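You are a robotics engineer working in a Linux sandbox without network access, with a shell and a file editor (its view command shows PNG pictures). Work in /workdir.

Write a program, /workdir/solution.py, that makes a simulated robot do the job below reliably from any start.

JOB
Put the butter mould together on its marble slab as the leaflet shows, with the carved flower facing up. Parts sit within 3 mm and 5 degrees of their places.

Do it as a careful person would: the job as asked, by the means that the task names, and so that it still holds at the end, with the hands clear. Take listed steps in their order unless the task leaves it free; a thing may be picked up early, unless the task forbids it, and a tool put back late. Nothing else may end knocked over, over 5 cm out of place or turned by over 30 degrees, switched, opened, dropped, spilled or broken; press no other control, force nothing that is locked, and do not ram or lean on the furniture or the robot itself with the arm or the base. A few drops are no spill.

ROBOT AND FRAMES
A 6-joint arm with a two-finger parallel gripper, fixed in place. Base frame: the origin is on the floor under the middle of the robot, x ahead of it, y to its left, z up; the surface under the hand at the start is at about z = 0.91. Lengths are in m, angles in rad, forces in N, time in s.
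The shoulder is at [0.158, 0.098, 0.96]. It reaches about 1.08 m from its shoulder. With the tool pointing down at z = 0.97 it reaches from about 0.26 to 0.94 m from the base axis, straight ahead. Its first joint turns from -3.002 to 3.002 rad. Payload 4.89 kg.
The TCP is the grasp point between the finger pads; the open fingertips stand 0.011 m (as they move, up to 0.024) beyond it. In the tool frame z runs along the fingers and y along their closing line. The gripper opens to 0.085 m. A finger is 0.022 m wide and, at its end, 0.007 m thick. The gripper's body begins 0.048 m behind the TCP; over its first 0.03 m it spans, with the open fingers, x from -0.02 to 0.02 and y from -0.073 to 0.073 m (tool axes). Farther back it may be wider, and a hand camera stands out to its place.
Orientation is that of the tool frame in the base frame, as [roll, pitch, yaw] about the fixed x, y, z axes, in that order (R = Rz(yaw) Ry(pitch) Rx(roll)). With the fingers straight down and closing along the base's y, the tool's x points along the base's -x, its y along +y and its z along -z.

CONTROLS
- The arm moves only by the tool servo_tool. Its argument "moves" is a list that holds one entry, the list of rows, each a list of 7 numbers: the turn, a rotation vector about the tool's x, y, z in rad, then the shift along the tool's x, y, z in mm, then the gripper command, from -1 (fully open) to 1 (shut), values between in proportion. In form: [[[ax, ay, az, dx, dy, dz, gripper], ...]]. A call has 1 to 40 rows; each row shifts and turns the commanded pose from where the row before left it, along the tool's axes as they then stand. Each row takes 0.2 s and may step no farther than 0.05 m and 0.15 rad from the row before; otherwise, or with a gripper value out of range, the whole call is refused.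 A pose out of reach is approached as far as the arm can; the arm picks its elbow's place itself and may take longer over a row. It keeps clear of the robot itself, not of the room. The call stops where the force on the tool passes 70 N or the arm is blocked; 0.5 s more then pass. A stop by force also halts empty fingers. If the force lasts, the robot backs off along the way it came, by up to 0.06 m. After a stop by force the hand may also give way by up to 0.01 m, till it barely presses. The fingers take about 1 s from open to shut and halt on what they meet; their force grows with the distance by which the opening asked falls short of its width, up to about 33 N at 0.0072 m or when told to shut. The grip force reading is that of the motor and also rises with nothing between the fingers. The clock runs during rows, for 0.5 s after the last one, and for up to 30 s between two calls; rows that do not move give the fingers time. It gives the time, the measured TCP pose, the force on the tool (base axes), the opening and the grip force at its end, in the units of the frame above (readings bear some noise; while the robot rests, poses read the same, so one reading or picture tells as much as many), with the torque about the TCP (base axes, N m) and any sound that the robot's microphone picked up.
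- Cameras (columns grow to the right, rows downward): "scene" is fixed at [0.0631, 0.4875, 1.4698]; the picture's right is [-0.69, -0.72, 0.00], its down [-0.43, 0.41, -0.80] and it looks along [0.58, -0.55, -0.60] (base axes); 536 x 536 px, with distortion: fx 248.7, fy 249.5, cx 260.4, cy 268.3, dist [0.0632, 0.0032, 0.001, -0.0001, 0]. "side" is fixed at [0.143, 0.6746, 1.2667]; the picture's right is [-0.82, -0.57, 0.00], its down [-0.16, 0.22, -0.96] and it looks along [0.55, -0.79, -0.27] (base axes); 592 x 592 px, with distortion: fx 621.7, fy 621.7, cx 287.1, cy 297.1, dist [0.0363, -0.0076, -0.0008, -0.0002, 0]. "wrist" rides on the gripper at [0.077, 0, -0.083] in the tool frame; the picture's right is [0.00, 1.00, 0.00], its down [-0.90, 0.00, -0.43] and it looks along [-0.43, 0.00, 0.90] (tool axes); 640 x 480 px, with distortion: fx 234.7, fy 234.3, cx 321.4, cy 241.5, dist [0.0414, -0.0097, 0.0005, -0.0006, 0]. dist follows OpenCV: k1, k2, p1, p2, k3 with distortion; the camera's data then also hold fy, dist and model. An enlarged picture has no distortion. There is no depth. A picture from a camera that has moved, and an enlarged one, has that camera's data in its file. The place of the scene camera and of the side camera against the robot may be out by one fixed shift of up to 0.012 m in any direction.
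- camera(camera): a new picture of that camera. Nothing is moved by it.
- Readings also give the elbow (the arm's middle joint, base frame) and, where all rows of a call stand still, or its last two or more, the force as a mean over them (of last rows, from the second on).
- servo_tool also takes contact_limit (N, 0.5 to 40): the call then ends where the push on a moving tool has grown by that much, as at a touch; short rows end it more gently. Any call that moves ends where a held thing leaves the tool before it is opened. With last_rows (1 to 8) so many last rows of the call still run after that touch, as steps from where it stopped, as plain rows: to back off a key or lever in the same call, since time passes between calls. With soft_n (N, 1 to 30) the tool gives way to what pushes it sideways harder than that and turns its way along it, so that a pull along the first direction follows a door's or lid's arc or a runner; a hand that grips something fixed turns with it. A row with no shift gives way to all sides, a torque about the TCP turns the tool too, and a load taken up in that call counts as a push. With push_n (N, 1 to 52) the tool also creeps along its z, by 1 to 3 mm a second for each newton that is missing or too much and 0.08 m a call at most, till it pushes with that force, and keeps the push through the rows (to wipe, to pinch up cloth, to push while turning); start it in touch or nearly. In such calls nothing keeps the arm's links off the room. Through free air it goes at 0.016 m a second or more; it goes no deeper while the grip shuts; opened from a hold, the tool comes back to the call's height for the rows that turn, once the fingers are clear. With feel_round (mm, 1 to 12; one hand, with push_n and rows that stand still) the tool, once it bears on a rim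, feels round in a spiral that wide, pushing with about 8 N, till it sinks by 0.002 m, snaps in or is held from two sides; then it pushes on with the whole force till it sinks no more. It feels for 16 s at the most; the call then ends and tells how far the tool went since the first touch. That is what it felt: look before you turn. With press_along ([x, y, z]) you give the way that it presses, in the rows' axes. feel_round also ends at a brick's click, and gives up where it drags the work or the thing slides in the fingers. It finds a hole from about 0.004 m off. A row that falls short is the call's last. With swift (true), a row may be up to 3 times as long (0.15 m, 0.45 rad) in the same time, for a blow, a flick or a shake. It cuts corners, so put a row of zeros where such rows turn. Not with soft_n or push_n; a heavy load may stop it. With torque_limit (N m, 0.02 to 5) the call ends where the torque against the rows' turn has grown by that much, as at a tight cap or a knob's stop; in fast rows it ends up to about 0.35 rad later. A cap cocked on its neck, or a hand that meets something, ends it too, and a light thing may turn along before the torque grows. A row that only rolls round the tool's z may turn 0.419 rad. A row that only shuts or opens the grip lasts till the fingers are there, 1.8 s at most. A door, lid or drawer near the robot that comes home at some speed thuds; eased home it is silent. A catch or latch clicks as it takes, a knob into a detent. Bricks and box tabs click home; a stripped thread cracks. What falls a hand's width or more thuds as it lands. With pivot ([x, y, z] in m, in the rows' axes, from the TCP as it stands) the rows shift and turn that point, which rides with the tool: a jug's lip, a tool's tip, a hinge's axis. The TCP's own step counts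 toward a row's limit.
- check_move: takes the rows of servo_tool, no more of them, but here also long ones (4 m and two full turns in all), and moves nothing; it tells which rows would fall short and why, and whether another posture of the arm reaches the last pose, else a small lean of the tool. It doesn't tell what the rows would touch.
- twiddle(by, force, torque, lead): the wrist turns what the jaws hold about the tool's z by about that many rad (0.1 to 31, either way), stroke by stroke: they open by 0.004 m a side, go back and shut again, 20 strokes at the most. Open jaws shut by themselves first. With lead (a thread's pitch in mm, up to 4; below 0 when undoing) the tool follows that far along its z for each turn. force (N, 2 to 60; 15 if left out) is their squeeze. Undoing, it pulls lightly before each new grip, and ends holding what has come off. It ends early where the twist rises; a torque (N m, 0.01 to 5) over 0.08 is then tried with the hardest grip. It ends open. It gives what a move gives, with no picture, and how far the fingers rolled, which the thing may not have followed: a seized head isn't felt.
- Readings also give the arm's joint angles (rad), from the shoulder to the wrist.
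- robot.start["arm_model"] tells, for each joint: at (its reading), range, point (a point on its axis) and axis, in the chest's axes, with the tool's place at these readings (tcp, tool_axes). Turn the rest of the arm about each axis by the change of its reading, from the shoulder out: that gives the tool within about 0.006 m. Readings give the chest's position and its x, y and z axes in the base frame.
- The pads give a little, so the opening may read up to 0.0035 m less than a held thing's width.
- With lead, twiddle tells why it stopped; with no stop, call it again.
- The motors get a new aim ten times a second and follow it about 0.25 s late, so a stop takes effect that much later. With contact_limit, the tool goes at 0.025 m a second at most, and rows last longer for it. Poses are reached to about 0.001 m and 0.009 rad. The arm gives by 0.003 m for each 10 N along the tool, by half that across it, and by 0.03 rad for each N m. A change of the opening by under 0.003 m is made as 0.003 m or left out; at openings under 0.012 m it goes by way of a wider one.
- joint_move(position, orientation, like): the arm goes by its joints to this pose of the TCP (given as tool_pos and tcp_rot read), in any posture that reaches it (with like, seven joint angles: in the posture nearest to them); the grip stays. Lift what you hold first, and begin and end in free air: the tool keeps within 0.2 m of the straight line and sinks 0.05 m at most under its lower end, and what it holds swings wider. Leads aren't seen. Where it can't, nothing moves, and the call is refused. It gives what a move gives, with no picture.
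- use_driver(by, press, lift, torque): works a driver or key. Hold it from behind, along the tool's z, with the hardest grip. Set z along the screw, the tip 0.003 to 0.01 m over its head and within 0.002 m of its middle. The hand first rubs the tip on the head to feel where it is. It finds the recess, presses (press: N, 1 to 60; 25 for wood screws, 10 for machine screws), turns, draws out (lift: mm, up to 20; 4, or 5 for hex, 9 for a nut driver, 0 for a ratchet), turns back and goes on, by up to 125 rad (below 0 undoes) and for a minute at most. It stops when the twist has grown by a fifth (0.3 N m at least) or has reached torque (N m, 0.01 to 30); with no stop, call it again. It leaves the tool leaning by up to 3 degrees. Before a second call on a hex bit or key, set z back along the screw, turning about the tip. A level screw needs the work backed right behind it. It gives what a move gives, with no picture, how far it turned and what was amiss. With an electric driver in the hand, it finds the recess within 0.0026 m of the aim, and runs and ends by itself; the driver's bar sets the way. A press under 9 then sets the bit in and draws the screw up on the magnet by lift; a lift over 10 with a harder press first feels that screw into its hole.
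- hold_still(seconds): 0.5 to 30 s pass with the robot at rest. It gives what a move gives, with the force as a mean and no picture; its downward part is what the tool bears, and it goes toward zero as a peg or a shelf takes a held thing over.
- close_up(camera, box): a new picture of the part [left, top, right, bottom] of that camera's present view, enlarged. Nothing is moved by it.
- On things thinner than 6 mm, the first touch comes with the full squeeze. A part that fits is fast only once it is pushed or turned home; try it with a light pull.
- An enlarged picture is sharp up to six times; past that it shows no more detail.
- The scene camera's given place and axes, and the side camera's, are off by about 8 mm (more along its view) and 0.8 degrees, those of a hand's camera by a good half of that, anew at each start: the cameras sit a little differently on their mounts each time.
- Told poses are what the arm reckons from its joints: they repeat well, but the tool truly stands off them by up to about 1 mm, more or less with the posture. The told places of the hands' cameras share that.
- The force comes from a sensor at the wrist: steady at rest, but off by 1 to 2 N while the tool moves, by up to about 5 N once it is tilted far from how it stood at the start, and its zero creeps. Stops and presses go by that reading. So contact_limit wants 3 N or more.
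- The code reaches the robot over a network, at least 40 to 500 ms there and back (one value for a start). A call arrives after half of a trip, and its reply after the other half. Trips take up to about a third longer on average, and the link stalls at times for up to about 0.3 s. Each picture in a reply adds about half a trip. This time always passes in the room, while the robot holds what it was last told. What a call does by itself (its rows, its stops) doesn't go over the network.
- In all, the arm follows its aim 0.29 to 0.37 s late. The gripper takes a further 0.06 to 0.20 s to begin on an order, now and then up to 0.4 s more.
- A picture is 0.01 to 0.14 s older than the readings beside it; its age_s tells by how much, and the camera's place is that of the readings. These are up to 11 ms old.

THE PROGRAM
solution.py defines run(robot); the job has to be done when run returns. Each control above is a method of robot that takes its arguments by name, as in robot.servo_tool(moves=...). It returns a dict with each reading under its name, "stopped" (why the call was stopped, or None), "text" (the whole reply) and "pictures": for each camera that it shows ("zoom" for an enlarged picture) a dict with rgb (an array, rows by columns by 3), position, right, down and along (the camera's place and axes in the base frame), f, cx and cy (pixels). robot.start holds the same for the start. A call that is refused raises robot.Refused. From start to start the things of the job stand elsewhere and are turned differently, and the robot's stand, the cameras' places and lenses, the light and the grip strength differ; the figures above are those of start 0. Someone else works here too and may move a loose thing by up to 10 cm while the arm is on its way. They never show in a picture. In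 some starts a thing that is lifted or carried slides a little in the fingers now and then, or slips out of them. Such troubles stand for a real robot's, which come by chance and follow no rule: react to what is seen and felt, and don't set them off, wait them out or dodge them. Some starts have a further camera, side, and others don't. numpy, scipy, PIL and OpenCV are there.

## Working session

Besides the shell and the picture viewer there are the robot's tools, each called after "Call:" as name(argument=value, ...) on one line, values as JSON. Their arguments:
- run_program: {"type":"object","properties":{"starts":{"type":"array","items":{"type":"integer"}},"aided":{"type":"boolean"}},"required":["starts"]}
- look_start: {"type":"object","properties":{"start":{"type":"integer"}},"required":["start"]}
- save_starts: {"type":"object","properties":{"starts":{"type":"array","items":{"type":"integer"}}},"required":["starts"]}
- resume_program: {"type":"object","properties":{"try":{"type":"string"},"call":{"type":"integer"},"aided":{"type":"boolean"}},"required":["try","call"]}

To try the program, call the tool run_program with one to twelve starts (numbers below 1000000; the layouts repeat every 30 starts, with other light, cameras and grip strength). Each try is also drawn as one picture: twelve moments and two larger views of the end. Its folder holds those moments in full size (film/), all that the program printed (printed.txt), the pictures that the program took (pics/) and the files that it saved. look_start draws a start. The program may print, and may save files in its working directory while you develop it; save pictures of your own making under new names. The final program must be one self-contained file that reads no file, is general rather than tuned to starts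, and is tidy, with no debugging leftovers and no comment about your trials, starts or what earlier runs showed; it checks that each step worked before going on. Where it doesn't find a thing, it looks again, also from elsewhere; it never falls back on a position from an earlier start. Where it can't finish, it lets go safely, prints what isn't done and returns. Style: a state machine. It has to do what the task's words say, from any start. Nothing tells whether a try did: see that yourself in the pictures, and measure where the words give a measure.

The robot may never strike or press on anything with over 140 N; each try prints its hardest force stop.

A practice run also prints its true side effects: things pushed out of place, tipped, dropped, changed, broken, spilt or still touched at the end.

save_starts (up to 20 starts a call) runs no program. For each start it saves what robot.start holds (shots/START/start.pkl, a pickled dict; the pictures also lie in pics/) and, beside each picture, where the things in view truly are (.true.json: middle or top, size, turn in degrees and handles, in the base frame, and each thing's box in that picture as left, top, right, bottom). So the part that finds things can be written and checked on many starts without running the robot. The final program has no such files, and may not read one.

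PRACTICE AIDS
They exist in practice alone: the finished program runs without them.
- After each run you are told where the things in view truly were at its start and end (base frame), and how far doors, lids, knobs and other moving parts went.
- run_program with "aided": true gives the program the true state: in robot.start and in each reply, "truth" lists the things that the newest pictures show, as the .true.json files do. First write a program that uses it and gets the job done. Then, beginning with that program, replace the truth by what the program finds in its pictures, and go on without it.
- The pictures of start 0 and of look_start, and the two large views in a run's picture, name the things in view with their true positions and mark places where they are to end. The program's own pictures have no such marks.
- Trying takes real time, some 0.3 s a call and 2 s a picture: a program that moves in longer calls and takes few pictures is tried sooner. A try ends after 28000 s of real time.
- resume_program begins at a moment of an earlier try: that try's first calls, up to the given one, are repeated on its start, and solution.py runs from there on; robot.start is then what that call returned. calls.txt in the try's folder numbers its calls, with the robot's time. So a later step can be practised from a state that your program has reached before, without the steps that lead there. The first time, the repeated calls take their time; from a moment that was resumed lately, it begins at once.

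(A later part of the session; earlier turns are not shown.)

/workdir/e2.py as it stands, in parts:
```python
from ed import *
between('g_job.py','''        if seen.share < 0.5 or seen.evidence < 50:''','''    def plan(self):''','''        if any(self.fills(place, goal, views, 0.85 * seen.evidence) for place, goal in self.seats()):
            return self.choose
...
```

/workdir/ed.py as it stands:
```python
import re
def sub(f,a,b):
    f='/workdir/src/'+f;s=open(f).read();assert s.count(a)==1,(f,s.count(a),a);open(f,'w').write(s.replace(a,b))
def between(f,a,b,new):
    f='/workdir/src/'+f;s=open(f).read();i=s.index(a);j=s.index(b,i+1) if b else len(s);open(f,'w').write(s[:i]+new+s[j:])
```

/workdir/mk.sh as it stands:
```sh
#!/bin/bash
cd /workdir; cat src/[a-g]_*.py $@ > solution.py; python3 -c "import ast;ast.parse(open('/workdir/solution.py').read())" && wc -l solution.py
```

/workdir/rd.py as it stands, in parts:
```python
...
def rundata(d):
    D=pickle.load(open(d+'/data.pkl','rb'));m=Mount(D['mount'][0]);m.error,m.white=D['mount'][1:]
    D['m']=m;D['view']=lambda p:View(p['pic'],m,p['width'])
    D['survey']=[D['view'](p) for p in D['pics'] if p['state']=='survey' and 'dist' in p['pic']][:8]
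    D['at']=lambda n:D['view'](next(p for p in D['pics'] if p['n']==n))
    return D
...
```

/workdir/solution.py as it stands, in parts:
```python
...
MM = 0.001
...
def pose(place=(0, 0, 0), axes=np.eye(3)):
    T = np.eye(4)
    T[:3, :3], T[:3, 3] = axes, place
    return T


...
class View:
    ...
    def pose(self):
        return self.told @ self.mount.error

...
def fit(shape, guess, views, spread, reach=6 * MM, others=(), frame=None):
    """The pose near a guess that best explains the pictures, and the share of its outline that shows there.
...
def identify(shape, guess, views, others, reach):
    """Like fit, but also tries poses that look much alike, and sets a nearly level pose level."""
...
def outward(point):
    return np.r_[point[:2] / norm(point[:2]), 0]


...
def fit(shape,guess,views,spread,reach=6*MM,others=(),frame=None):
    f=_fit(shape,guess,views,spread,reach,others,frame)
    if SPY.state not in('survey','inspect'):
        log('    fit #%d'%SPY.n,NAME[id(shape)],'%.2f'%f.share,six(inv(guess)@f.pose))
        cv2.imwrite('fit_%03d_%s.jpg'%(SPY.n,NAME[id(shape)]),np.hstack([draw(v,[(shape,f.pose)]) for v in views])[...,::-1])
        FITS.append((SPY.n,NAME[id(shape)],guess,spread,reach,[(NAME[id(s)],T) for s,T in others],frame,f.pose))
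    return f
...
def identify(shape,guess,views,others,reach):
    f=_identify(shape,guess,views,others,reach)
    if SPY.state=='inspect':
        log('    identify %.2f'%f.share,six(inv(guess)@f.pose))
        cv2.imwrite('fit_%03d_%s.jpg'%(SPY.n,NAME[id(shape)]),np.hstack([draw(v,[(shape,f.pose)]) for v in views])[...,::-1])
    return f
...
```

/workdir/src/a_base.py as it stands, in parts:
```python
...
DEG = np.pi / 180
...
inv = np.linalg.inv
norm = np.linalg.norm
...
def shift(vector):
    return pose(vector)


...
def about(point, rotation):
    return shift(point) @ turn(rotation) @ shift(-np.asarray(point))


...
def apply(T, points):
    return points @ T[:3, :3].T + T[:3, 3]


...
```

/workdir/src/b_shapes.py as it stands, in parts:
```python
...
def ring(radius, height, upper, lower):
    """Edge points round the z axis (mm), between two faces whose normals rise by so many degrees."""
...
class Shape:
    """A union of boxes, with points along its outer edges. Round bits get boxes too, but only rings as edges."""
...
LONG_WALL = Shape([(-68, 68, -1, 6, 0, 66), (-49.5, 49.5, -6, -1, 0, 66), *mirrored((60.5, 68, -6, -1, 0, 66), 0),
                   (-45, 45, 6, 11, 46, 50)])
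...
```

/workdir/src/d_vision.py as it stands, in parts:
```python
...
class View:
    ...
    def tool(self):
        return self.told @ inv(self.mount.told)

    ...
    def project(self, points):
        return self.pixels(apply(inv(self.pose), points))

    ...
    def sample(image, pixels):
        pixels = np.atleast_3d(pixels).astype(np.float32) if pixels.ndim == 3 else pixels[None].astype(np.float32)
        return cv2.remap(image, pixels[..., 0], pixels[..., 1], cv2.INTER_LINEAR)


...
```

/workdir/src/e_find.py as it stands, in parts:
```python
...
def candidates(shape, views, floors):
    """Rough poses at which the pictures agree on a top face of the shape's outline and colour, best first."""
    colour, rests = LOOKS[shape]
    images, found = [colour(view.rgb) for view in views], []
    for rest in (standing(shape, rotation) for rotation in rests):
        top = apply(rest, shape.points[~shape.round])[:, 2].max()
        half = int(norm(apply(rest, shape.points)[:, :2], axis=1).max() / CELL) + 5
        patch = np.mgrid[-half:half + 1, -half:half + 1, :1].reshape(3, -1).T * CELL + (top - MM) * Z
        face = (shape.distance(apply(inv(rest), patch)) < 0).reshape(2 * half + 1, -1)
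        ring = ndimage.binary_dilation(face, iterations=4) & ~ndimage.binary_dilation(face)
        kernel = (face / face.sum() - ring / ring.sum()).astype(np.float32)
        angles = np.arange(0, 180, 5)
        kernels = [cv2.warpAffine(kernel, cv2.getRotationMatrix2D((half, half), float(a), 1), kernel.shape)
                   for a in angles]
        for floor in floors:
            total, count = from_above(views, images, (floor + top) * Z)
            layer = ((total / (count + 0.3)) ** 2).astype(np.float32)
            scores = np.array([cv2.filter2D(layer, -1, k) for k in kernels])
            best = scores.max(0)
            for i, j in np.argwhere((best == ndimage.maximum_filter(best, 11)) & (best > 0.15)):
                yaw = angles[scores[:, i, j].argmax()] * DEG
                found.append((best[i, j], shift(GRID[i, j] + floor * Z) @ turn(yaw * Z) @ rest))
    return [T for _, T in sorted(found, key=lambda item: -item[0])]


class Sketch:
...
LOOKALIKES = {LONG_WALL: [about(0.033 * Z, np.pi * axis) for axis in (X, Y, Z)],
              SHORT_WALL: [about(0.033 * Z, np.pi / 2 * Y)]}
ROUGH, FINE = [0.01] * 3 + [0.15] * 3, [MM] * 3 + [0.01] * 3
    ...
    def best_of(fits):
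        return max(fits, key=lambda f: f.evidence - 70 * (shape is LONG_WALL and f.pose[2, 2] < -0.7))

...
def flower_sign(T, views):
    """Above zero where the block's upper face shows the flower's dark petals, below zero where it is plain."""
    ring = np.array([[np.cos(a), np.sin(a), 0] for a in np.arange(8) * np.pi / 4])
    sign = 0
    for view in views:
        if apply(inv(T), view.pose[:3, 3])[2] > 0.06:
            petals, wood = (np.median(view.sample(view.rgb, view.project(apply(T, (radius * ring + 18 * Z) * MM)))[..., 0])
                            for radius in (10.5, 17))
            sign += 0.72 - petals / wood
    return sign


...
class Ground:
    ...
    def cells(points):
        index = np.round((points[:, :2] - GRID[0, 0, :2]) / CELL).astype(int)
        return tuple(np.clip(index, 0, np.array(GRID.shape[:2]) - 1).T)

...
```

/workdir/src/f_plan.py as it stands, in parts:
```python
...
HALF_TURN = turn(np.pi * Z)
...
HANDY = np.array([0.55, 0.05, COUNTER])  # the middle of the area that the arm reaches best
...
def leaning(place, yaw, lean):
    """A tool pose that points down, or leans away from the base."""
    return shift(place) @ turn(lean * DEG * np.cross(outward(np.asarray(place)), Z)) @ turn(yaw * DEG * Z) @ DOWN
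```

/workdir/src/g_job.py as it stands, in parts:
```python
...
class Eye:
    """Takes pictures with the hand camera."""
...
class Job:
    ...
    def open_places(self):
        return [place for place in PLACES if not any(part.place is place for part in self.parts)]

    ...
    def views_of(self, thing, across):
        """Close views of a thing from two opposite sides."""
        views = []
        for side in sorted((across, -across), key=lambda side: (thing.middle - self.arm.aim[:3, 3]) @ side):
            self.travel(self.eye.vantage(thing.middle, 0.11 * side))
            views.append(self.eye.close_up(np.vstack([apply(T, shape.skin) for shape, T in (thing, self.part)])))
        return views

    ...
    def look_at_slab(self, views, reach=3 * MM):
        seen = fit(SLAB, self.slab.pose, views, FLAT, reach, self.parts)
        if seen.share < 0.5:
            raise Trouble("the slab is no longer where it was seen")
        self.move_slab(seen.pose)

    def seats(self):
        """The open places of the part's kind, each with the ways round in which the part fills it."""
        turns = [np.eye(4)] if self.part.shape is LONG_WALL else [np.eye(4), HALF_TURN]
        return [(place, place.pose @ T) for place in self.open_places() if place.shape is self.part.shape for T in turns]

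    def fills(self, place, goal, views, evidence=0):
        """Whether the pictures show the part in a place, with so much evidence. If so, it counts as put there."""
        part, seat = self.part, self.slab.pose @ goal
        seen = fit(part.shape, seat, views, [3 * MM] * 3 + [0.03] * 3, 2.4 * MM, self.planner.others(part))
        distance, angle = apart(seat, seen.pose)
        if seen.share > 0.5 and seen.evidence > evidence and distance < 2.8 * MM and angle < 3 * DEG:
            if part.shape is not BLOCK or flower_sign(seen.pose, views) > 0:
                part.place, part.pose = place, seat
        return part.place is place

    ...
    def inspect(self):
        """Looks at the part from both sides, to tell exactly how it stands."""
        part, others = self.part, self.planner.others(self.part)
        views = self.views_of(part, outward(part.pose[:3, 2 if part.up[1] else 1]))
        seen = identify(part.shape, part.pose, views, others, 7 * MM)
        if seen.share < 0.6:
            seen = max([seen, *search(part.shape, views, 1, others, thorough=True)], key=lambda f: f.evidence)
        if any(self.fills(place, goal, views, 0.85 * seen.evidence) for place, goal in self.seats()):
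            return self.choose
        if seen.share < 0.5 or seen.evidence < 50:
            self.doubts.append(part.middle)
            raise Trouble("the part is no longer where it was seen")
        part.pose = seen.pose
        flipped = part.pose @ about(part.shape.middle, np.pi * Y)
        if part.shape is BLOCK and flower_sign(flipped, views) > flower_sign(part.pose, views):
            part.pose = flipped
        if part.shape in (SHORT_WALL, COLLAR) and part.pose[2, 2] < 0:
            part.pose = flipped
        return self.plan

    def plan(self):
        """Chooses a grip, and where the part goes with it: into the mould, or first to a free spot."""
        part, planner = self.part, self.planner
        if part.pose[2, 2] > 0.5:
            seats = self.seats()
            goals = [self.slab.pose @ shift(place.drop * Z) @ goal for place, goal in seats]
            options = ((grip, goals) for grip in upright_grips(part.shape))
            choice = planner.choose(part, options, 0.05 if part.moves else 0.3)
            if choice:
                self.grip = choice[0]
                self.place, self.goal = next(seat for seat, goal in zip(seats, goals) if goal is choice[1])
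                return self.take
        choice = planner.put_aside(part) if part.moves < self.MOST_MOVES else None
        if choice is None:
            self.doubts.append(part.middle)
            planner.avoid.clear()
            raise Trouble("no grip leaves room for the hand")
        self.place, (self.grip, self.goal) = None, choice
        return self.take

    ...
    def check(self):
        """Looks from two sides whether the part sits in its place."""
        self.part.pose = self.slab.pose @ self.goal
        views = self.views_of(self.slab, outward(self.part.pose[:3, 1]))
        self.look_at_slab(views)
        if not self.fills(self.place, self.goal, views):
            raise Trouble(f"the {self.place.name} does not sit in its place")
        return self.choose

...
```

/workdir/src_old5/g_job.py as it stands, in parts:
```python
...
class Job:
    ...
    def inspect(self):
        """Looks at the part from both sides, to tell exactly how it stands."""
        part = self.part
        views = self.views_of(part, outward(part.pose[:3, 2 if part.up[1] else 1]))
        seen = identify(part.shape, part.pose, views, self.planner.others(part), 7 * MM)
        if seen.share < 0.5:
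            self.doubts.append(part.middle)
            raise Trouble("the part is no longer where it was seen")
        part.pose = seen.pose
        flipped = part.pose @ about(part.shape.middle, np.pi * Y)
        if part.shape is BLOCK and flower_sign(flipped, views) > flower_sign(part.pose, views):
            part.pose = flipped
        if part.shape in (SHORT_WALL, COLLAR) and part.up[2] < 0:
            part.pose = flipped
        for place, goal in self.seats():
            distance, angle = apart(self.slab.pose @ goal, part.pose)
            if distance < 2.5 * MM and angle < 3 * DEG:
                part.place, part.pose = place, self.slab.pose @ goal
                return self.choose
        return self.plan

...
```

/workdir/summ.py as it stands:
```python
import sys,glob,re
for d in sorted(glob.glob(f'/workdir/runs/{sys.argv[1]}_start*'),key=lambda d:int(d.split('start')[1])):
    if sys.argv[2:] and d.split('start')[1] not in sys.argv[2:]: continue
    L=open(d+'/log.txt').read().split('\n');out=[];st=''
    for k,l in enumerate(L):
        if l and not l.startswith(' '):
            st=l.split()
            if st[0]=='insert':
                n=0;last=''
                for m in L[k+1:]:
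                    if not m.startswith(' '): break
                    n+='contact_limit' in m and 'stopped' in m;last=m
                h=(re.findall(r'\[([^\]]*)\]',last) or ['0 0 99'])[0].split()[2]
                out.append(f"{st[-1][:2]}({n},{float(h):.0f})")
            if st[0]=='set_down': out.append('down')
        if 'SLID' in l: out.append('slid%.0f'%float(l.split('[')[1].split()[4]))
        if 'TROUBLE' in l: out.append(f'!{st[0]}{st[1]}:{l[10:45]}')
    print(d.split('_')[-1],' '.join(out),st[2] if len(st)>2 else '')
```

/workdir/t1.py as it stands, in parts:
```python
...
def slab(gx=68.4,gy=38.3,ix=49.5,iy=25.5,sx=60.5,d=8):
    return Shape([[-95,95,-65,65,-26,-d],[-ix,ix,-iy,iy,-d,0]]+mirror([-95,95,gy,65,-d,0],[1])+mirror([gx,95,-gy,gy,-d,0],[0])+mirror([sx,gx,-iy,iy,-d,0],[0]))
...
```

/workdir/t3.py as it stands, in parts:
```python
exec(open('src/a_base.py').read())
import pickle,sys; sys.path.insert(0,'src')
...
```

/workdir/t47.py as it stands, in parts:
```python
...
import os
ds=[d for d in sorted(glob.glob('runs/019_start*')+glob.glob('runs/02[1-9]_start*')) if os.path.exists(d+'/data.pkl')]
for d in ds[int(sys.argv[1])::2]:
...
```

```bash
cd /workdir && python3 summ.py 023; grep -n -B14 -A14 "TROUBLE the long" runs/023_start32/log.txt | cut -c1-210; for s in 58 46; do grep -n -B5 -A4 "TROUBLE the part is no" runs/023_start$s/log.txt | cut -c1-260; done
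```

```text
start32 BL(0,0) LO(4,42) LO(4,5) !check#90:the long wall does not sit in its p LO(1,-0) slid-2 LO(1,3) SH(1,-0) slid-0 SH(1,2) !carry#237:the part has slipped out of the fin CO(0,12) PR(1,-0) t841
start44 BL(0,1) LO(1,-0) slid2 LO(1,5) slid12 SH(4,79) slid-12 SH(1,-1) SH(1,1) CO(4,27) CO(4,12) slid0 PR(1,7) t873
start46 BL(4,20) BL(1,1) LO(1,-0) LO(1,1) SH(1,0) !take#186:the part is no longer where it was  down SH(1,0) CO(0,12) PR(1,0) t874
start58 BL(1,1) LO(1,0) LO(1,0) SH(2,-0) SH(1,-0) CO(0,12) !take#232:the part is no longer where it was  down PR(0,-0) t857
start59 BL(0,0) LO(1,0) LO(4,43) LO(1,-0) SH(1,0) SH(1,1) CO(0,12) PR(1,-1) t770
62-    fit #79 LONG_WALL 0.92 [ 0.16 -0.35  0.12 -0.26  0.02 -0.05]
63-    fit #80 SLAB 0.90 [-0.16 -0.01 -0.04  0.03  0.02 -0.02]
64-insert #80 t221 LONG_WALL
65-    #81 t228 38 {'contact_limit': 4} [-0.08 -0.93  9.96 -0.19  0.09 -0.04] F [ 0.1  0.3 -0.2] M [-0.04 -0.08 -0.  ] w12.0 stopped in row 29: the force on the tool changed by as much 
66-    #82 t230 3  [-0.28 -0.92 12.76 -0.19  0.09 -0.04] F [-0.1  0.1 -1. ] M [-0.03 -0.06 -0.01] w12.0 
67-    #83 t232 13 {'contact_limit': 4} [ 0.19 -1.26  9.66 -0.19  0.09 -0.04] F [ 0.7  0.4 -0.6] M [-0.04 -0.01 -0.02] w12.0 stopped in row 5: the force on the tool changed by as much a
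68-    #84 t233 3  [-0.15  0.47 13.36 -0.19  0.09 -0.04] F [ 0.2 -0.2 -0.5] M [ 0.02 -0.01 -0.02] w12.0 
69-    #85 t235 14 {'contact_limit': 4} [ 0.12  0.22  9.14 -0.19  0.32 -0.04] F [-0.6  0.5 -0.4] M [-0.05 -0.2  -0.02] w12.0 stopped in row 6: the force on the tool changed by as much a
70-    #86 t237 3  [-1.25 -1.36 12.93 -0.19  0.32 -0.04] F [ 0.4  0.6 -0.2] M [-0.02  0.04  0.01] w12.0 
71-    #87 t239 14 {'contact_limit': 4} [-0.04 -1.45  4.6  -0.48  0.2  -0.04] F [-0.4  0.4 -1. ] M [-0.08 -0.07 -0.01] w12.0 stopped in row 10: the force on the tool changed by as much 
72-release #87 t239 LONG_WALL
73-check #90 t245 LONG_WALL
74-    fit #94 SLAB 0.97 [ 0.51 -0.87 -0.18 -0.06 -0.02 -0.01]
75-    fit #94 LONG_WALL 0.60 [-2.44  1.97  2.5   0.84  1.7  -1.64]
76:  TROUBLE the long wall does not sit in its place
77-recover #94 t255 LONG_WALL
78-    #95 t257 3   F [-0.7  0.2  0.2] M [-0.05 -0.11  0.  ] w28.3 
79-survey #95 t257 LONG_WALL
80-   found [('SLAB', [531.0, -270.0, 928.0], [0.0, 0.0, 1.0]), ('COLLAR', [496.0, 64.0, 926.0], [0.0, 0.0, 1.0]), ('PRESSER', [610.0, 280.0, 963.0], [0.0, 0.0, 1.0]), ('LONG_WALL', [793.0, -105.0, 953.0], [0.0
81-choose #114 t300 
82-inspect #114 t300 LONG_WALL
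83-    identify 0.92 [-1.19 -2.16  0.89 -0.46  0.26  0.13]
84-   pose [ 496.54 -276.03  965.21] [0. 0. 1.] tilt 5.3
85-plan #119 t340 LONG_WALL
86-   grip [  20.    0.   80.    0.   -0. -180.] 28 -> long wall
87-take #119 t340 LONG_WALL
88-    #120 t346 20  [ -7.81  -0.72 -79.39   0.23  -0.16  -0.19] F [-0.3  0.1  0.5] M [ 0.01 -0.05  0.  ] w27.9 
89-    fit #121 LONG_WALL 0.94 [-0.11  0.14  0.17 -0.24  0.04 -0.18]
90-    #122 t350 13 {'contact_limit': 5} [ -1.94   0.27 -24.24   0.17   0.28   0.13] F [-0.4 -0.5 -0.3] M [ 0.09 -0.07  0.02] w27.9 
206-    #233 t595 40  [  14.79   14.77 -111.1     0.02   -0.01  -57.79] F [ 0.6  1.9 -0.7] M [-0.28  0.09 -0.02] w55.3 
207-    #234 t598 13  [  0.44  -0.   -79.9    0.09   0.11  -0.1 ] F [0.8 0.3 0.4] M [-0.05  0.12 -0.03] w55.3 
208-    fit #235 PRESSER 0.78 [ 0.37 -0.07 -0.09 -0.02  0.03 -0.03]
209-    #236 t602 13 {'contact_limit': 5} [  1.06   1.03 -24.29   0.12   0.15  -0.13] F [ 0.9 -0.1  0.2] M [ 0.01  0.12 -0.03] w55.3 
210-    fit #237 PRESSER 0.00 [ 0.01 -0.1   0.    0.    0.   -0.  ]
211:  TROUBLE the part is no longer where it was seen
212-recover #237 t602 PRESSER
213-    #238 t603 3   F [0.9 0.2 0.1] M [-0.03  0.1  -0.03] w55.3 
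214-survey #238 t603 PRESSER
215-   found [('SLAB', [488.0, -203.0, 928.0], [0.0, 0.0, 1.0]), ('PRESSER', [533.0, 285.0, 962.0], [0.0, 0.0, 1.0])]
157-   grip [  0.    18.43  66.35 -35.18 -35.18 -84.92] 79 -> [540. -60. 910.   0.   0. 135.]
158-take #186 t466 SHORT_WALL
159-    #187 t477 40  [  13.26   59.57 -120.73    4.86   -5.94  108.26] F [ 0.3 -0.2  0.6] M [0.03 0.   0.05] w79.2 
160-    #188 t483 25  [  5.49  -0.11 -79.93   0.16  -0.02  -0.05] F [-0.3  0.1  0.4] M [-0.04 -0.07  0.05] w79.2 
161-    fit #189 SHORT_WALL 0.40 [ 0.38 -0.25  0.3   0.   -0.06 -0.05]
162:  TROUBLE the part is no longer where it was seen
163-recover #189 t483 SHORT_WALL
164-    #190 t485 3   F [-0.2  0.2  0.6] M [-0.02 -0.06  0.05] w79.2 
165-survey #190 t485 SHORT_WALL
166-   found [('SLAB', [563.0, -250.0, 928.0], [0.0, 0.0, 1.0]), ('COLLAR', [417.0, 135.0, 923.0], [0.0, 0.0, 1.0]), ('PRESSER', [593.0, 290.0, 962.0], [0.0, 0.0, 1.0]), ('SHORT_WALL', [540.0, -236.0, 986.0], [0.0, 1.0, 0.0])]
```

```bash
cd /workdir && cat > e4.py <<'EOF'
from ed import *
sub('g_job.py','''    def fills(self, place, goal, views, evidence=0):
        """Whether the pictures show the part in a place, with so much evidence. If so, it counts as put there."""''','''    def fills(self, place, goal, views, rival):
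        """Whether the pictures show the part in a place, no worse than a rival fit. If so, it counts as put there."""''')
sub('g_job.py','seen.evidence > evidence and','seen.evidence > 0.85 * rival.evidence and')
sub('g_job.py','self.fills(place, goal, views, 0.85 * seen.evidence)','self.fills(place, goal, views, seen)')
sub('g_job.py','''        self.part.pose = self.slab.pose @ self.goal
        views = self.views_of(self.slab, outward(self.part.pose[:3, 1]))
        self.look_at_slab(views)
        if not self.fills(self.place, self.goal, views):
''','''        part = self.part
        part.pose = self.slab.pose @ self.goal
        views = self.views_of(self.slab, outward(part.pose[:3, 1]))
        self.look_at_slab(views)
        rival = identify(part.shape, part.pose, views, self.planner.others(part), 7 * MM)
        if not self.fills(self.place, self.goal, views, rival):
''')
EOF
python3 e4.py; ./mk.sh; awk 'length>120{print FILENAME":"FNR": "$0}' src/[a-g]_*.py; python3 -m pyflakes solution.py 2>&1 | head; python3 - <<'EOF'
import re,ast
s=open('/workdir/solution.py').read();t=ast.parse(s)
names=set()
for n in ast.walk(t):
    if isinstance(n,(ast.FunctionDef,ast.ClassDef)): names.add(n.name)
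    if isinstance(n,ast.Name): names.add(n.id)
    if isinstance(n,ast.Attribute) and isinstance(n.ctx,ast.Store): names.add(n.attr)
    if isinstance(n,ast.alias): names.add(n.name)
print([n for n in names if len(re.findall(r'\b'+n+r'\b',s))<2])
EOF
cat > t48.py <<'EOF'
from t31 import *
R=collections.defaultdict(list)
for d in sorted(glob.glob('runs/019_start*')+glob.glob('runs/02[1-3]_start*'))[int(sys.argv[1])::2]:
    D=rundata(d)
    for n,name,guess,spread,reach,others,frame,T in D['fits']:
        ps=[p for p in D['pics'] if p['state']=='check' and n-5<=p['n']<=n][-2:]
        if len(ps)==2 and name!='SLAB' and ps[-1]['n']==n:
            V=[D['view'](p) for p in ps];o=[(globals()[a],b) for a,b in others];s=globals()[name]
            f=fit(s,guess,V,spread,reach,o);r=identify(s,guess,V,o,7*MM)
            R[name].append((round(float(f.evidence/r.evidence),2),d[5:].replace('_start','/'),n))
for k,v in R.items(): print(k,len(v),sorted(v)[:4])
EOF
export OMP_NUM_THREADS=1 OPENBLAS_NUM_THREADS=1; (timeout 570 python3 t48.py 0 > o0.txt 2>&1 & timeout 570 python3 t48.py 1 > o1.txt 2>&1; wait); cat o0.txt o1.txt
```

```text
1514 solution.py
src/b_shapes.py:91: PRESSER = Shape([(-48.5, 48.5, -24.5, 24.5, 0, 12)], [(-9, 9, -9, 9, 12, 60), (-17, 17, -17, 17, 60, 78), (-8, 8, -8, 8, 78, 84)],
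src/d_vision.py:204:     poses = [shift(-sink * MM * view.tool[2, :3] * (1 - Y)) @ about(pads, swing * DEG * Y) @ held for sink, swing in slides]
src/e_find.py:85:         edges = (cv2.Canny(right, down, 30, 60, L2gradient=True) * view.free > 0) & (ndimage.maximum_filter(self.colour, 5) > 0.4)
src/e_find.py:117:         near = (space > 0.02) & (norm((cells[:, :, :1] - apply(T, shape.middle)) * (1 - Z), axis=3) < norm(shape.size) / 2)
src/e_find.py:188:         jolts = [np.eye(4), shift(6 * MM * Z), shift(-6 * MM * Z), *(about(middle, 0.15 * axis) for axis in (X, -X, Y, -Y))]
src/e_find.py:190:     best = best_of([best] + [fit(shape, best.pose @ T, views, ROUGH, 5 * MM, others) for T in LOOKALIKES.get(shape, [])])
src/e_find.py:205:             petals, wood = (np.median(view.sample(view.rgb, view.project(apply(T, (radius * ring + 18 * Z) * MM)))[..., 0])
src/g_job.py:188:         return [(place, place.pose @ T) for place in self.open_places() if place.shape is self.part.shape for T in turns]
src/g_job.py:226:             stop = leaning([x + inward * (HANDY[0] - x), y + inward * (HANDY[1] - y), Eye.LEVEL + 0.01], yaw + twist, lean)
src/g_job.py:245:                 hints += [self.slab.pose @ place.pose for place in self.open_places() if place.shape is shape and thorough]
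python3.13: No module named pyflakes
['iter', 'enumerate', 'numpy', '__iter__', 'ValueError', 'Exception']
BLOCK 14 [(0.9, '019/22', 53), (0.95, '022/47', 52), (0.98, '021/35', 144), (0.99, '019/20', 52)]
LONG_WALL 29 [(0.46, '023/32', 94), (0.79, '021/30', 108), (0.81, '021/30', 82), (0.85, '019/24', 79)]
SHORT_WALL 28 [(0.91, '021/28', 163), (0.96, '019/22', 192), (0.97, '021/30', 277), (0.98, '022/58', 173)]
COLLAR 13 [(0.96, '019/20', 185), (0.96, '021/30', 319), (0.97, '022/47', 311), (0.97, '023/46', 280)]
PRESSER 12 [(0.87, '019/20', 212), (0.91, '019/26', 235), (0.93, '021/33', 270), (0.93, '022/47', 339)]
BLOCK 13 [(0.93, '022/48', 52), (0.95, '019/21', 53), (0.96, '019/23', 53), (0.97, '021/34', 53)]
LONG_WALL 26 [(0.86, '019/23', 79), (0.89, '022/59', 143), (0.92, '021/34', 145), (0.93, '022/48', 78)]
SHORT_WALL 25 [(0.97, '021/34', 173), (0.99, '019/23', 198), (0.99, '021/32', 154), (0.99, '022/59', 172)]
COLLAR 13 [(-0.15, '022/46', 315), (0.93, '019/25', 258), (0.94, '021/29', 215), (0.96, '021/34', 226)]
PRESSER 10 [(0.86, '019/23', 280), (0.86, '021/34', 253), (0.91, '019/21', 219), (0.92, '021/29', 242)]
```

```bash
cd /workdir && cat > e5.py <<'EOF'
from ed import *
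sub('g_job.py','0.85 * rival.evidence','0.7 * rival.evidence')
sub('g_job.py','"""Whether the pictures show the part in a place, no worse than a rival fit. If so, it counts as put there."""','"""Whether the pictures show the part in a place, about as well as a rival fit; it then counts as put there."""')
sub('b_shapes.py','''PRESSER = Shape([(-48.5, 48.5, -24.5, 24.5, 0, 12)], [(-9''','''PRESSER = Shape([(-48.5, 48.5, -24.5, 24.5, 0, 12)],
                [(-9''')
sub('d_vision.py','''    poses = [shift(-sink * MM * view.tool[2, :3] * (1 - Y)) @ about(pads, swing * DEG * Y) @ held for sink, swing in slides]
''','''    down = -view.tool[2, :3] * (1 - Y)
    poses = [shift(sink * MM * down) @ about(pads, swing * DEG * Y) @ held for sink, swing in slides]
''')
sub('e_find.py','''        edges = (cv2.Canny(right, down, 30, 60, L2gradient=True) * view.free > 0) & (ndimage.maximum_filter(self.colour, 5) > 0.4)
''','''        edges = cv2.Canny(right, down, 30, 60, L2gradient=True) * view.free > 0
        edges &= ndimage.maximum_filter(self.colour, 5) > 0.4
''')
sub('e_find.py','''        near = (space > 0.02) & (norm((cells[:, :, :1] - apply(T, shape.middle)) * (1 - Z), axis=3) < norm(shape.size) / 2)
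''','''        distance = norm((cells[:, :, :1] - apply(T, shape.middle)) * (1 - Z), axis=3)
        near = (space > 0.02) & (distance < norm(shape.size) / 2)
''')
sub('e_find.py','''        jolts = [np.eye(4), shift(6 * MM * Z), shift(-6 * MM * Z), *(about(middle, 0.15 * axis) for axis in (X, -X, Y, -Y))]
''','''        jolts = [shift(rise * MM * Z) for rise in (0, 6, -6)] + [about(middle, 0.15 * axis) for axis in (X, -X, Y, -Y)]
''')
sub('e_find.py','''    best = best_of([best] + [fit(shape, best.pose @ T, views, ROUGH, 5 * MM, others) for T in LOOKALIKES.get(shape, [])])
''','''    alike = [best.pose @ T for T in LOOKALIKES.get(shape, [])]
    best = best_of([best] + [fit(shape, T, views, ROUGH, 5 * MM, others) for T in alike])
''')
between('e_find.py','''    ring = np.array([[np.cos(a)''','''    return sign''','''    circle = np.array([[np.cos(a), np.sin(a), 0] for a in np.arange(8) * np.pi / 4])
    circles = [apply(T, (radius * circle + 18 * Z) * MM) for radius in (10.5, 17)]
    sign = 0
    for view in views:
        if apply(inv(T), view.pose[:3, 3])[2] > 0.06:
            petals, wood = (np.median(view.sample(view.rgb, view.project(points))[..., 0]) for points in circles)
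            sign += 0.72 - petals / wood
''')
sub('e_find.py','''        ring = ndimage.binary_dilation(face, iterations=4) & ~ndimage.binary_dilation(face)
        kernel = (face / face.sum() - ring / ring.sum()).astype(np.float32)''','''        rim = ndimage.binary_dilation(face, iterations=4) & ~ndimage.binary_dilation(face)
        kernel = (face / face.sum() - rim / rim.sum()).astype(np.float32)''')
between('g_job.py','    def seats(self):','    def fills(','''    def seats(self, shape):
        """The open places for a shape, each with the ways round in which the shape fills it."""
        turns = [np.eye(4)] if shape is LONG_WALL else [np.eye(4), HALF_TURN]
        return [(place, place.pose @ T) for place in self.open_places() if place.shape is shape for T in turns]

''')
sub('g_job.py','for place, goal in self.seats()):','for place, goal in self.seats(part.shape)):')
sub('g_job.py','seats = self.seats()','seats = self.seats(part.shape)')
sub('g_job.py','''                hints += [self.slab.pose @ place.pose for place in self.open_places() if place.shape is shape and thorough]
''','''                hints += [self.slab.pose @ goal for _, goal in self.seats(shape) if thorough]
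''')
sub('g_job.py','''            stop = leaning([x + inward * (HANDY[0] - x), y + inward * (HANDY[1] - y), Eye.LEVEL + 0.01], yaw + twist, lean)
''','''            over = (1 - inward) * np.array([x, y]) + inward * HANDY[:2]
            stop = leaning([*over, Eye.LEVEL + 0.01], yaw + twist, lean)
''')
s=open('src/a_base.py').read()
open('src/a_base.py','w').write('''"""Puts the butter mould together on its marble slab, in the leaflet's order.

The hand camera maps the counter, and models of the parts are fitted to the edges in its pictures. Each part is then
looked at closely, stood upright if it lies, lined up over its place by sight, lowered by feel and checked. After any
trouble the hand puts down what it holds, and everything is looked at anew.
"""
'''+s)
EOF
python3 e5.py; awk 'length>120{print FILENAME":"FNR": "$0}' src/[a-g]_*.py; ./mk.sh src/x_debug.py
```

```text
1605 solution.py
```

Call:
run_program(starts=[60,61,62,63,64,65,66,67])

```text
start 60: the program ran to its end; ended at 652 s after 271 calls; force stops 0; side effects: none; picture: runs/024_start60/film.png
truly, at the start (base frame, m): marble slab middle [0.599, -0.151, 0.928], turned -32.0 degrees; long mould wall middle [0.91, -0.039, 0.953], turned -179.0 degrees; short mould wall middle [0.905, 0.06, 0.953], turned -90.0 degrees; long mould wall middle [0.78, 0.134, 0.943], turned -104.0 degrees; short mould wall middle [0.905, 0.0, 0.953], turned -90.0 degrees; carved flower block middle [0.604, 0.298, 0.929], turned -87.0 degrees; mould collar middle [0.629, 0.083, 0.928], turned -33.0 degrees; butter presser middle [0.686, 0.301, 0.962], turned -87.0 degrees
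truly, at the end (base frame, m): marble slab middle [0.599, -0.151, 0.928], turned -32.0 degrees; long mould wall middle [0.617, -0.121, 0.959], turned 148.0 degrees; short mould wall middle [0.646, -0.179, 0.959], turned -32.0 degrees; long mould wall middle [0.58, -0.18, 0.959], turned -32.0 degrees; short mould wall middle [0.552, -0.121, 0.959], turned 148.0 degrees; carved flower block middle [0.599, -0.15, 0.947], turned -32.0 degrees; mould collar middle [0.598, -0.15, 0.984], turned -32.0 degrees; butter presser middle [0.598, -0.15, 0.998], turned -32.0 degrees; butter wall board middle [0.905, -0.05, 0.921], turned -90.0 degrees; bread bin lid middle [0.91, -0.36, 1.119], turned 90.0 degrees; spice jar middle [0.961, 0.162, 0.983], turned -45.0 degrees; bread bin middle [0.91, -0.36, 1.002], turned 90.0 degrees; butter mould leaflet middle [1.09, -0.05, 1.043], turned -90.0 degrees; butter print board middle [0.649, 0.202, 0.915], turned -87.0 degrees; spice jar middle [1.01, 0.141, 0.983], turned 0.0 degrees; spice jar middle [0.941, 0.21, 0.983], turned -90.0 degrees
truly, parts that move: spice carousel turntable turns from 0 (shut) to 360 (open) degrees: 0 at the start, 0 to 0 on the way, 0 at the end; toaster lever slides from 0 (shut) to 76 (open) mm: -0 at the start, -0 to -0 on the way, -0 at the end
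carry: the part has slipped out of the fingers
troubles 1 cpu 74

start 61: the program ran to its end; ended at 721 s after 281 calls; force stops 0; side effects: none; picture: runs/024_start61/film.png
truly, at the start (base frame, m): marble slab middle [0.612, -0.194, 0.928], turned -8.0 degrees; long mould wall middle [0.771, -0.118, 0.943], turned 107.0 degrees; short mould wall middle [0.905, 0.01, 0.953], turned -90.0 degrees; long mould wall middle [0.747, 0.098, 0.953], turned 76.0 degrees; short mould wall middle [0.905, -0.05, 0.953], turned -90.0 degrees; carved flower block middle [0.656, 0.271, 0.929], turned -86.0 degrees; mould collar middle [0.64, 0.043, 0.925], turned 88.0 degrees; butter presser middle [0.738, 0.278, 0.962], turned -86.0 degrees
truly, at the end (base frame, m): marble slab middle [0.612, -0.194, 0.928], turned -8.0 degrees; long mould wall middle [0.608, -0.229, 0.959], turned -8.0 degrees; short mould wall middle [0.667, -0.202, 0.959], turned -8.0 degrees; long mould wall middle [0.617, -0.16, 0.959], turned 172.0 degrees; short mould wall middle [0.558, -0.187, 0.959], turned 173.0 degrees; carved flower block middle [0.612, -0.195, 0.947], turned -7.0 degrees; mould collar middle [0.612, -0.195, 0.984], turned -8.0 degrees; butter presser middle [0.612, -0.195, 0.998], turned -7.0 degrees; bread bin lid middle [0.91, -0.41, 1.119], turned 90.0 degrees; bread bin middle [0.91, -0.41, 1.002], turned 90.0 degrees; dog treat middle [0.689, -0.614, 0.928], turned -90.0 degrees; yellow cone middle [0.803, -0.611, 0.945], turned -90.0 degrees; dog treat middle [0.637, -0.641, 0.928], turned -90.0 degrees; dog treat middle [0.741, -0.641, 0.928], turned -90.0 degrees; butter wall board middle [0.905, -0.1, 0.921], turned -90.0 degrees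; dog treat middle [0.689, -0.668, 0.928], turned -90.0 degrees
truly, parts that move: spice carousel turntable turns from 0 (shut) to 360 (open) degrees: 0 at the start, 0 to 0 on the way, 0 at the end; toaster cancel button slides from 0 (shut) to 2 (open) mm: -0 at the start, -0 to -0 on the way, -0 at the end; toaster lever slides from 0 (shut) to 76 (open) mm: -0 at the start, -0 to -0 on the way, -0 at the end
take: the part has slipped out of the fingers
inspect: the part is no longer where it was seen
troubles 2 cpu 198

start 62: the program ran to its end; ended at 618 s after 243 calls; force stops 0; side effects: none; picture: runs/024_start62/film.png
truly, at the start (base frame, m): marble slab middle [0.53, -0.27, 0.928], turned -84.0 degrees; long mould wall middle [0.603, -0.109, 0.943], turned 17.0 degrees; short mould wall middle [0.795, 0.005, 0.953], turned -89.0 degrees; long mould wall middle [0.793, -0.101, 0.953], turned -176.0 degrees; short mould wall middle [0.797, -0.055, 0.953], turned -89.0 degrees; carved flower block middle [0.53, 0.265, 0.929], turned -80.0 degrees; mould collar middle [0.497, 0.063, 0.925], turned -21.0 degrees; butter presser middle [0.61, 0.28, 0.962], turned -80.0 degrees; butter print board middle [0.587, 0.177, 0.915], turned -80.0 degrees; butter wall board middle [0.798, -0.105, 0.921], turned -89.0 degrees; spice jar middle [0.861, 0.111, 0.983], turned -45.0 degrees; spice jar middle [0.841, 0.16, 0.983], turned -90.0 degrees; spice jar middle [0.91, 0.091, 0.983], turned 0.0 degrees; spice jar middle [0.861, 0.209, 0.983], turned -135.0 degrees
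truly, at the end (base frame, m): marble slab middle [0.53, -0.27, 0.928], turned -84.0 degrees; long mould wall middle [0.496, -0.274, 0.959], turned -84.0 degrees; short mould wall middle [0.536, -0.324, 0.959], turned -84.0 degrees; long mould wall middle [0.565, -0.266, 0.959], turned 96.0 degrees; short mould wall middle [0.525, -0.215, 0.959], turned 96.0 degrees; carved flower block middle [0.53, -0.27, 0.947], turned -84.0 degrees; mould collar middle [0.53, -0.271, 0.984], turned -84.0 degrees; butter presser middle [0.531, -0.27, 0.998], turned -84.0 degrees; bread bin lid middle [0.81, -0.41, 1.119], turned 90.0 degrees; bread bin middle [0.81, -0.41, 1.002], turned 90.0 degrees; yellow cone middle [0.703, -0.611, 0.945], turned -90.0 degrees; butter wall board middle [0.798, -0.105, 0.921], turned -89.0 degrees; dog treat middle [0.589, -0.614, 0.928], turned -90.0 degrees; dog treat middle [0.641, -0.641, 0.928], turned -90.0 degrees; blue cone middle [0.767, -0.657, 0.945], turned -90.0 degrees; dog treat middle [0.537, -0.641, 0.928], turned -90.0 degrees
truly, parts that move: spice carousel turntable turns from 0 (shut) to 360 (open) degrees: 0 at the start, 0 to 0 on the way, 0 at the end; toaster lever slides from 0 (shut) to 76 (open) mm: -0 at the start, -0 to -0 on the way, -0 at the end; toaster browning dial turns from 0 (shut) to 250 (open) degrees: 100 at the start, 100 to 100 on the way, 100 at the end
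troubles 0 cpu 62

start 63: the program ran to its end; ended at 1217 s after 504 calls; force stops 0; side effects: none; picture: runs/024_start63/film.png
truly, at the start (base frame, m): marble slab middle [0.451, -0.185, 0.928], turned 11.0 degrees; long mould wall middle [0.641, -0.128, 0.951], turned 15.0 degrees; short mould wall middle [0.737, -0.025, 0.953], turned -94.0 degrees; long mould wall middle [0.612, -0.28, 0.924], turned 148.0 degrees; short mould wall middle [0.733, -0.085, 0.953], turned -94.0 degrees; carved flower block middle [0.45, 0.19, 0.929], turned -90.0 degrees; mould collar middle [0.459, 0.02, 0.928], turned 143.0 degrees; butter presser middle [0.532, 0.191, 0.962], turned -90.0 degrees; butter print board middle [0.491, 0.093, 0.915], turned -90.0 degrees; spice jar middle [0.841, 0.11, 0.983], turned -90.0 degrees; spice jar middle [0.861, 0.061, 0.983], turned -45.0 degrees; butter wall board middle [0.729, -0.134, 0.921], turned -94.0 degrees; spice jar middle [0.861, 0.159, 0.983], turned -135.0 degrees
truly, at the end (base frame, m): 
truly, parts that move: spice carousel turntable turns from 0 (shut) to 360 (open) degrees: 0 at the start, 0 to 0 on the way, 0 at the end
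take: the part has slipped out of the fingers
carry: the part has slipped out of the fingers
carry: the part has slipped out of the fingers
insert: the part does not go in
troubles 4 cpu 185

start 64: the program ran to its end; ended at 611 s after 256 calls; force stops 0; side effects: none; picture: runs/024_start64/film.png
truly, at the start (base frame, m): marble slab middle [0.58, -0.104, 0.928], turned 97.0 degrees; long mould wall middle [0.76, -0.116, 0.953], turned -91.0 degrees; short mould wall middle [0.8, 0.053, 0.953], turned -91.0 degrees; long mould wall middle [0.673, 0.086, 0.924], turned 108.0 degrees; short mould wall middle [0.799, -0.007, 0.953], turned -91.0 degrees; carved flower block middle [0.536, 0.304, 0.929], turned -94.0 degrees; mould collar middle [0.431, 0.14, 0.924], turned -29.0 degrees; butter presser middle [0.618, 0.298, 0.962], turned -94.0 degrees; butter print board middle [0.57, 0.204, 0.915], turned -94.0 degrees
truly, at the end (base frame, m): marble slab middle [0.58, -0.104, 0.928], turned 97.0 degrees; long mould wall middle [0.545, -0.109, 0.959], turned -83.0 degrees; short mould wall middle [0.587, -0.159, 0.959], turned -83.0 degrees; long mould wall middle [0.614, -0.1, 0.959], turned 97.0 degrees; short mould wall middle [0.572, -0.05, 0.959], turned 97.0 degrees; carved flower block middle [0.58, -0.105, 0.947], turned -83.0 degrees; mould collar middle [0.579, -0.105, 0.984], turned 97.0 degrees; butter presser middle [0.58, -0.104, 0.998], turned -83.0 degrees; bread bin lid middle [0.81, -0.36, 1.119], turned 90.0 degrees; bread bin middle [0.81, -0.36, 1.002], turned 90.0 degrees; butter wall board middle [0.798, -0.057, 0.921], turned -91.0 degrees; butter mould leaflet middle [0.99, -0.05, 1.043], turned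 -90.0 degrees; spice jar middle [0.861, 0.161, 0.983], turned -45.0 degrees; spice jar middle [0.91, 0.141, 0.983], turned 0.0 degrees
truly, parts that move: spice carousel turntable turns from 0 (shut) to 360 (open) degrees: 0 at the start, 0 to 0 on the way, 0 at the end
troubles 0 cpu 67

start 65: the program ran to its end; ended at 1165 s after 403 calls; force stops 0; side effects: none; picture: runs/024_start65/film.png
truly, at the start (base frame, m): marble slab middle [0.498, -0.116, 0.928], turned 162.0 degrees; long mould wall middle [0.748, -0.221, 0.953], turned -24.0 degrees; short mould wall middle [0.805, 0.01, 0.953], turned -90.0 degrees; long mould wall middle [0.663, -0.07, 0.943], turned 112.0 degrees; short mould wall middle [0.805, -0.05, 0.953], turned -90.0 degrees; carved flower block middle [0.539, 0.262, 0.929], turned -90.0 degrees; mould collar middle [0.535, 0.089, 0.928], turned -17.0 degrees; butter presser middle [0.621, 0.262, 0.962], turned -90.0 degrees; butter print board middle [0.581, 0.165, 0.915], turned -90.0 degrees
truly, at the end (base frame, m): marble slab middle [0.498, -0.116, 0.928], turned 162.0 degrees; long mould wall middle [0.509, -0.083, 0.959], turned 162.0 degrees; short mould wall middle [0.55, -0.133, 0.959], turned -19.0 degrees; long mould wall middle [0.486, -0.149, 0.959], turned -18.0 degrees; short mould wall middle [0.445, -0.099, 0.959], turned 162.0 degrees; carved flower block middle [0.498, -0.116, 0.947], turned -18.0 degrees; mould collar middle [0.498, -0.116, 0.984], turned 162.0 degrees; butter presser middle [0.498, -0.116, 0.998], turned -18.0 degrees; butter print board middle [0.581, 0.165, 0.915], turned -90.0 degrees; butter wall board middle [0.805, -0.1, 0.921], turned -90.0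 degrees; spice jar middle [0.861, 0.111, 0.983], turned -45.0 degrees; spice jar middle [0.841, 0.16, 0.983], turned -90.0 degrees; spice jar middle [0.91, 0.091, 0.983], turned 0.0 degrees; spice jar middle [0.861, 0.209, 0.983], turned -135.0 degrees; butter mould leaflet middle [0.991, -0.099, 1.043], turned -89.0 degrees; spice jar middle [0.959, 0.111, 0.983], turned 45.0 degrees
truly, parts that move: spice carousel turntable turns from 0 (shut) to 360 (open) degrees: 0 at the start, 0 to 0 on the way, 0 at the end; toaster lever slides from 0 (shut) to 76 (open) mm: -0 at the start, -0 to -0 on the way, -0 at the end
carry: the part has slipped out of the fingers
take: the part has slipped out of the fingers
take: the part has slipped out of the fingers
take: the part has slipped out of the fingers
troubles 4 cpu 147

start 66: the program ran to its end; ended at 535 s after 218 calls; force stops 0; side effects: none; picture: runs/024_start66/film.png
truly, at the start (base frame, m): marble slab middle [0.593, -0.377, 0.928], turned 23.0 degrees; long mould wall middle [0.619, -0.197, 0.943], turned -2.0 degrees; short mould wall middle [0.905, -0.04, 0.953], turned -90.0 degrees; long mould wall middle [0.765, -0.168, 0.943], turned -101.0 degrees; short mould wall middle [0.905, -0.1, 0.953], turned -90.0 degrees; carved flower block middle [0.542, 0.207, 0.929], turned -76.0 degrees; mould collar middle [0.61, 0.026, 0.928], turned 11.0 degrees; butter presser middle [0.622, 0.227, 0.962], turned -76.0 degrees; butter print board middle [0.606, 0.123, 0.915], turned -76.0 degrees
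truly, at the end (base frame, m): marble slab middle [0.593, -0.377, 0.928], turned 23.0 degrees; long mould wall middle [0.579, -0.345, 0.959], turned -157.0 degrees; short mould wall middle [0.542, -0.399, 0.959], turned -157.0 degrees; long mould wall middle [0.606, -0.409, 0.959], turned 23.0 degrees; short mould wall middle [0.643, -0.356, 0.959], turned 23.0 degrees; carved flower block middle [0.593, -0.377, 0.947], turned 23.0 degrees; mould collar middle [0.593, -0.378, 0.984], turned -157.0 degrees; butter presser middle [0.593, -0.377, 0.998], turned -157.0 degrees
truly, parts that move: spice carousel turntable turns from 0 (shut) to 360 (open) degrees: 0 at the start, 0 to 0 on the way, 0 at the end; toaster lever slides from 0 (shut) to 76 (open) mm: -0 at the start, -0 to -0 on the way, -0 at the end; toaster browning dial turns from 0 (shut) to 250 (open) degrees: 100 at the start, 100 to 100 on the way, 100 at the end
troubles 0 cpu 66

start 67: the program ran to its end; ended at 1140 s after 439 calls; force stops 0; side effects: none; picture: runs/024_start67/film.png
truly, at the start (base frame, m): marble slab middle [0.559, -0.244, 0.928], turned 129.0 degrees; long mould wall middle [0.744, -0.038, 0.943], turned 29.0 degrees; short mould wall middle [0.905, 0.06, 0.953], turned -90.0 degrees; long mould wall middle [0.943, -0.11, 0.953], turned 90.0 degrees; short mould wall middle [0.905, 0.0, 0.953], turned -90.0 degrees; carved flower block middle [0.651, 0.325, 0.929], turned -107.0 degrees; mould collar middle [0.584, 0.151, 0.928], turned -20.0 degrees; butter presser middle [0.73, 0.3, 0.962], turned -107.0 degrees; bread bin lid middle [0.91, -0.36, 1.119], turned 90.0 degrees
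truly, at the end (base frame, m): marble slab middle [0.559, -0.244, 0.928], turned 129.0 degrees; long mould wall middle [0.532, -0.265, 0.959], turned -51.0 degrees; short mould wall middle [0.594, -0.286, 0.959], turned -51.0 degrees; long mould wall middle [0.586, -0.221, 0.959], turned 129.0 degrees; short mould wall middle [0.525, -0.2, 0.959], turned 129.0 degrees; carved flower block middle [0.559, -0.244, 0.947], turned -51.0 degrees; mould collar middle [0.56, -0.244, 0.984], turned -51.0 degrees; butter presser middle [0.559, -0.244, 0.998], turned -51.0 degrees; bread bin lid middle [0.91, -0.36, 1.119], turned 90.0 degrees; bread bin middle [0.91, -0.36, 1.002], turned 90.0 degrees; butter wall board middle [0.905, -0.05, 0.921], turned -90.0 degrees; yellow cone middle [0.803, -0.561, 0.945], turned -90.0 degrees; dog treat middle [0.689, -0.564, 0.928], turned -90.0 degrees
truly, parts that move: spice carousel turntable turns from 0 (shut) to 360 (open) degrees: 0 at the start, 0 to 0 on the way, 0 at the end
carry: the part has slipped out of the fingers
take: the part has slipped out of the fingers
plan: no grip leaves room for the hand
troubles 3 cpu 143
```

```bash
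cd /workdir && python3 summ.py 024; tail -22 runs/024_start63/log.txt | cut -c1-200
```

```text
start60 BL(0,1) LO(1,0) LO(1,0) slid-2 SH(5,77) SH(4,0) slid0 SH(1,1) !carry#192:the part has slipped out of the fin CO(0,13) PR(1,-1) t650
start61 BL(1,0) LO(1,1) !take#83:the part has slipped out of the fin !inspect#111:the part is no longer where it was  slid-1 LO(3,1) SH(1,0) slid-1 SH(2,2) CO(0,12) PR(0,-0) t719
start62 BL(1,0) LO(1,1) slid-4 LO(4,42) LO(9,-0) SH(1,0) slid0 SH(1,3) slid-0 CO(0,11) PR(0,-1) t616
start63 !take#30:the part has slipped out of the fin slid2 BL(1,2) down slid0 down down slid-2 LO(4,43) slid0 LO(2,-0) !carry#197:the part has slipped out of the fin LO(1,0) SH(1,0) !carry#282:the part has slipped out of the fin down SH(4,78) SH(10,78) SH(18,99) !insert#376:the part does not go in down SH(1,1) CO(0,12) PR(1,-1) t1215
start64 BL(1,1) LO(1,1) down down LO(1,0) SH(1,0) SH(0,-1) CO(0,13) PR(1,-0) t608
start65 BL(0,1) LO(1,1) down slid3 LO(4,42) LO(1,1) SH(1,0) SH(1,0) !carry#211:the part has slipped out of the fin !take#236:the part has slipped out of the fin CO(0,12) !take#293:the part has slipped out of the fin !take#324:the part has slipped out of the fin down PR(0,-1) t1162
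start66 BL(1,1) LO(1,-0) LO(1,1) SH(1,0) SH(1,0) CO(0,11) PR(1,-0) t533
start67 !carry#39:the part has slipped out of the fin BL(1,1) slid-2 LO(2,3) down LO(2,0) SH(1,0) SH(1,-0) CO(0,13) !take#246:the part has slipped out of the fin down down down down !plan#351:no grip leaves room for the hand down down PR(1,-0) t1137
    fit #491 PRESSER 0.39 [-0.   -0.13 -0.04  0.02 -0.01  0.61]
    fit #492 SLAB 0.72 [ 0.13  0.04 -0.12  0.    0.02  0.03]
insert #492 t1190 PRESSER
    #493 t1199 40 {'contact_limit': 4} [ 0.82 -1.49  0.   -0.17 -0.1  -0.1 ] F [-0.3  0.1 -0.5] M [ 0.   -0.03  0.02] w31.9 
    #494 t1201 3 {'contact_limit': 4} [ 0.69 -1.43 -0.6  -0.17 -0.21 -0.1 ] F [-0.   0.4  0.4] M [-0.08 -0.01  0.01] w31.9 stopped in row 3: the force on the tool changed by as much a
release #494 t1201 PRESSER
check #497 t1206 PRESSER
    fit #501 SLAB 0.94 [-0.06  0.    0.32 -0.    0.02 -0.01]
    fit #501 PRESSER 0.63 [ 0.03 -1.34 -0.84 -0.    0.22 -0.09]
    fit #501 PRESSER 0.62 [ 0.02 -0.03  0.02 -0.03  0.    0.03]
    fit #501 PRESSER 0.56 [ 0.96 -0.54 -4.43 -0.16 -0.33  0.02]
    fit #501 PRESSER 0.56 [ 0.16  0.8   3.73  1.24 -0.35 -0.09]
    fit #501 PRESSER 0.37 [-1.11  2.9  -1.54  0.14  2.26  0.15]
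    fit #501 PRESSER 0.49 [ 1.32  6.23 -0.3   5.1  -1.81 -0.08]
    fit #501 PRESSER 0.23 [ 0.6  -0.64 -1.99  0.05 -0.08  2.43]
    fit #501 PRESSER 0.46 [-5.76  1.58 -0.77  2.46  4.27 -1.22]
    fit #501 PRESSER 0.64 [ 0.03 -0.02  0.24  0.    0.    0.04]
    fit #501 PRESSER 0.62 [ 0.09 -1.4  -1.02 -0.08  0.22 -0.05]
   result [ 0.  0.  0.  0. -0. -0.] True
choose #501 t1212 
let_go #501 t1212 PRESSER
finish #502 t1215 PRESSER
```

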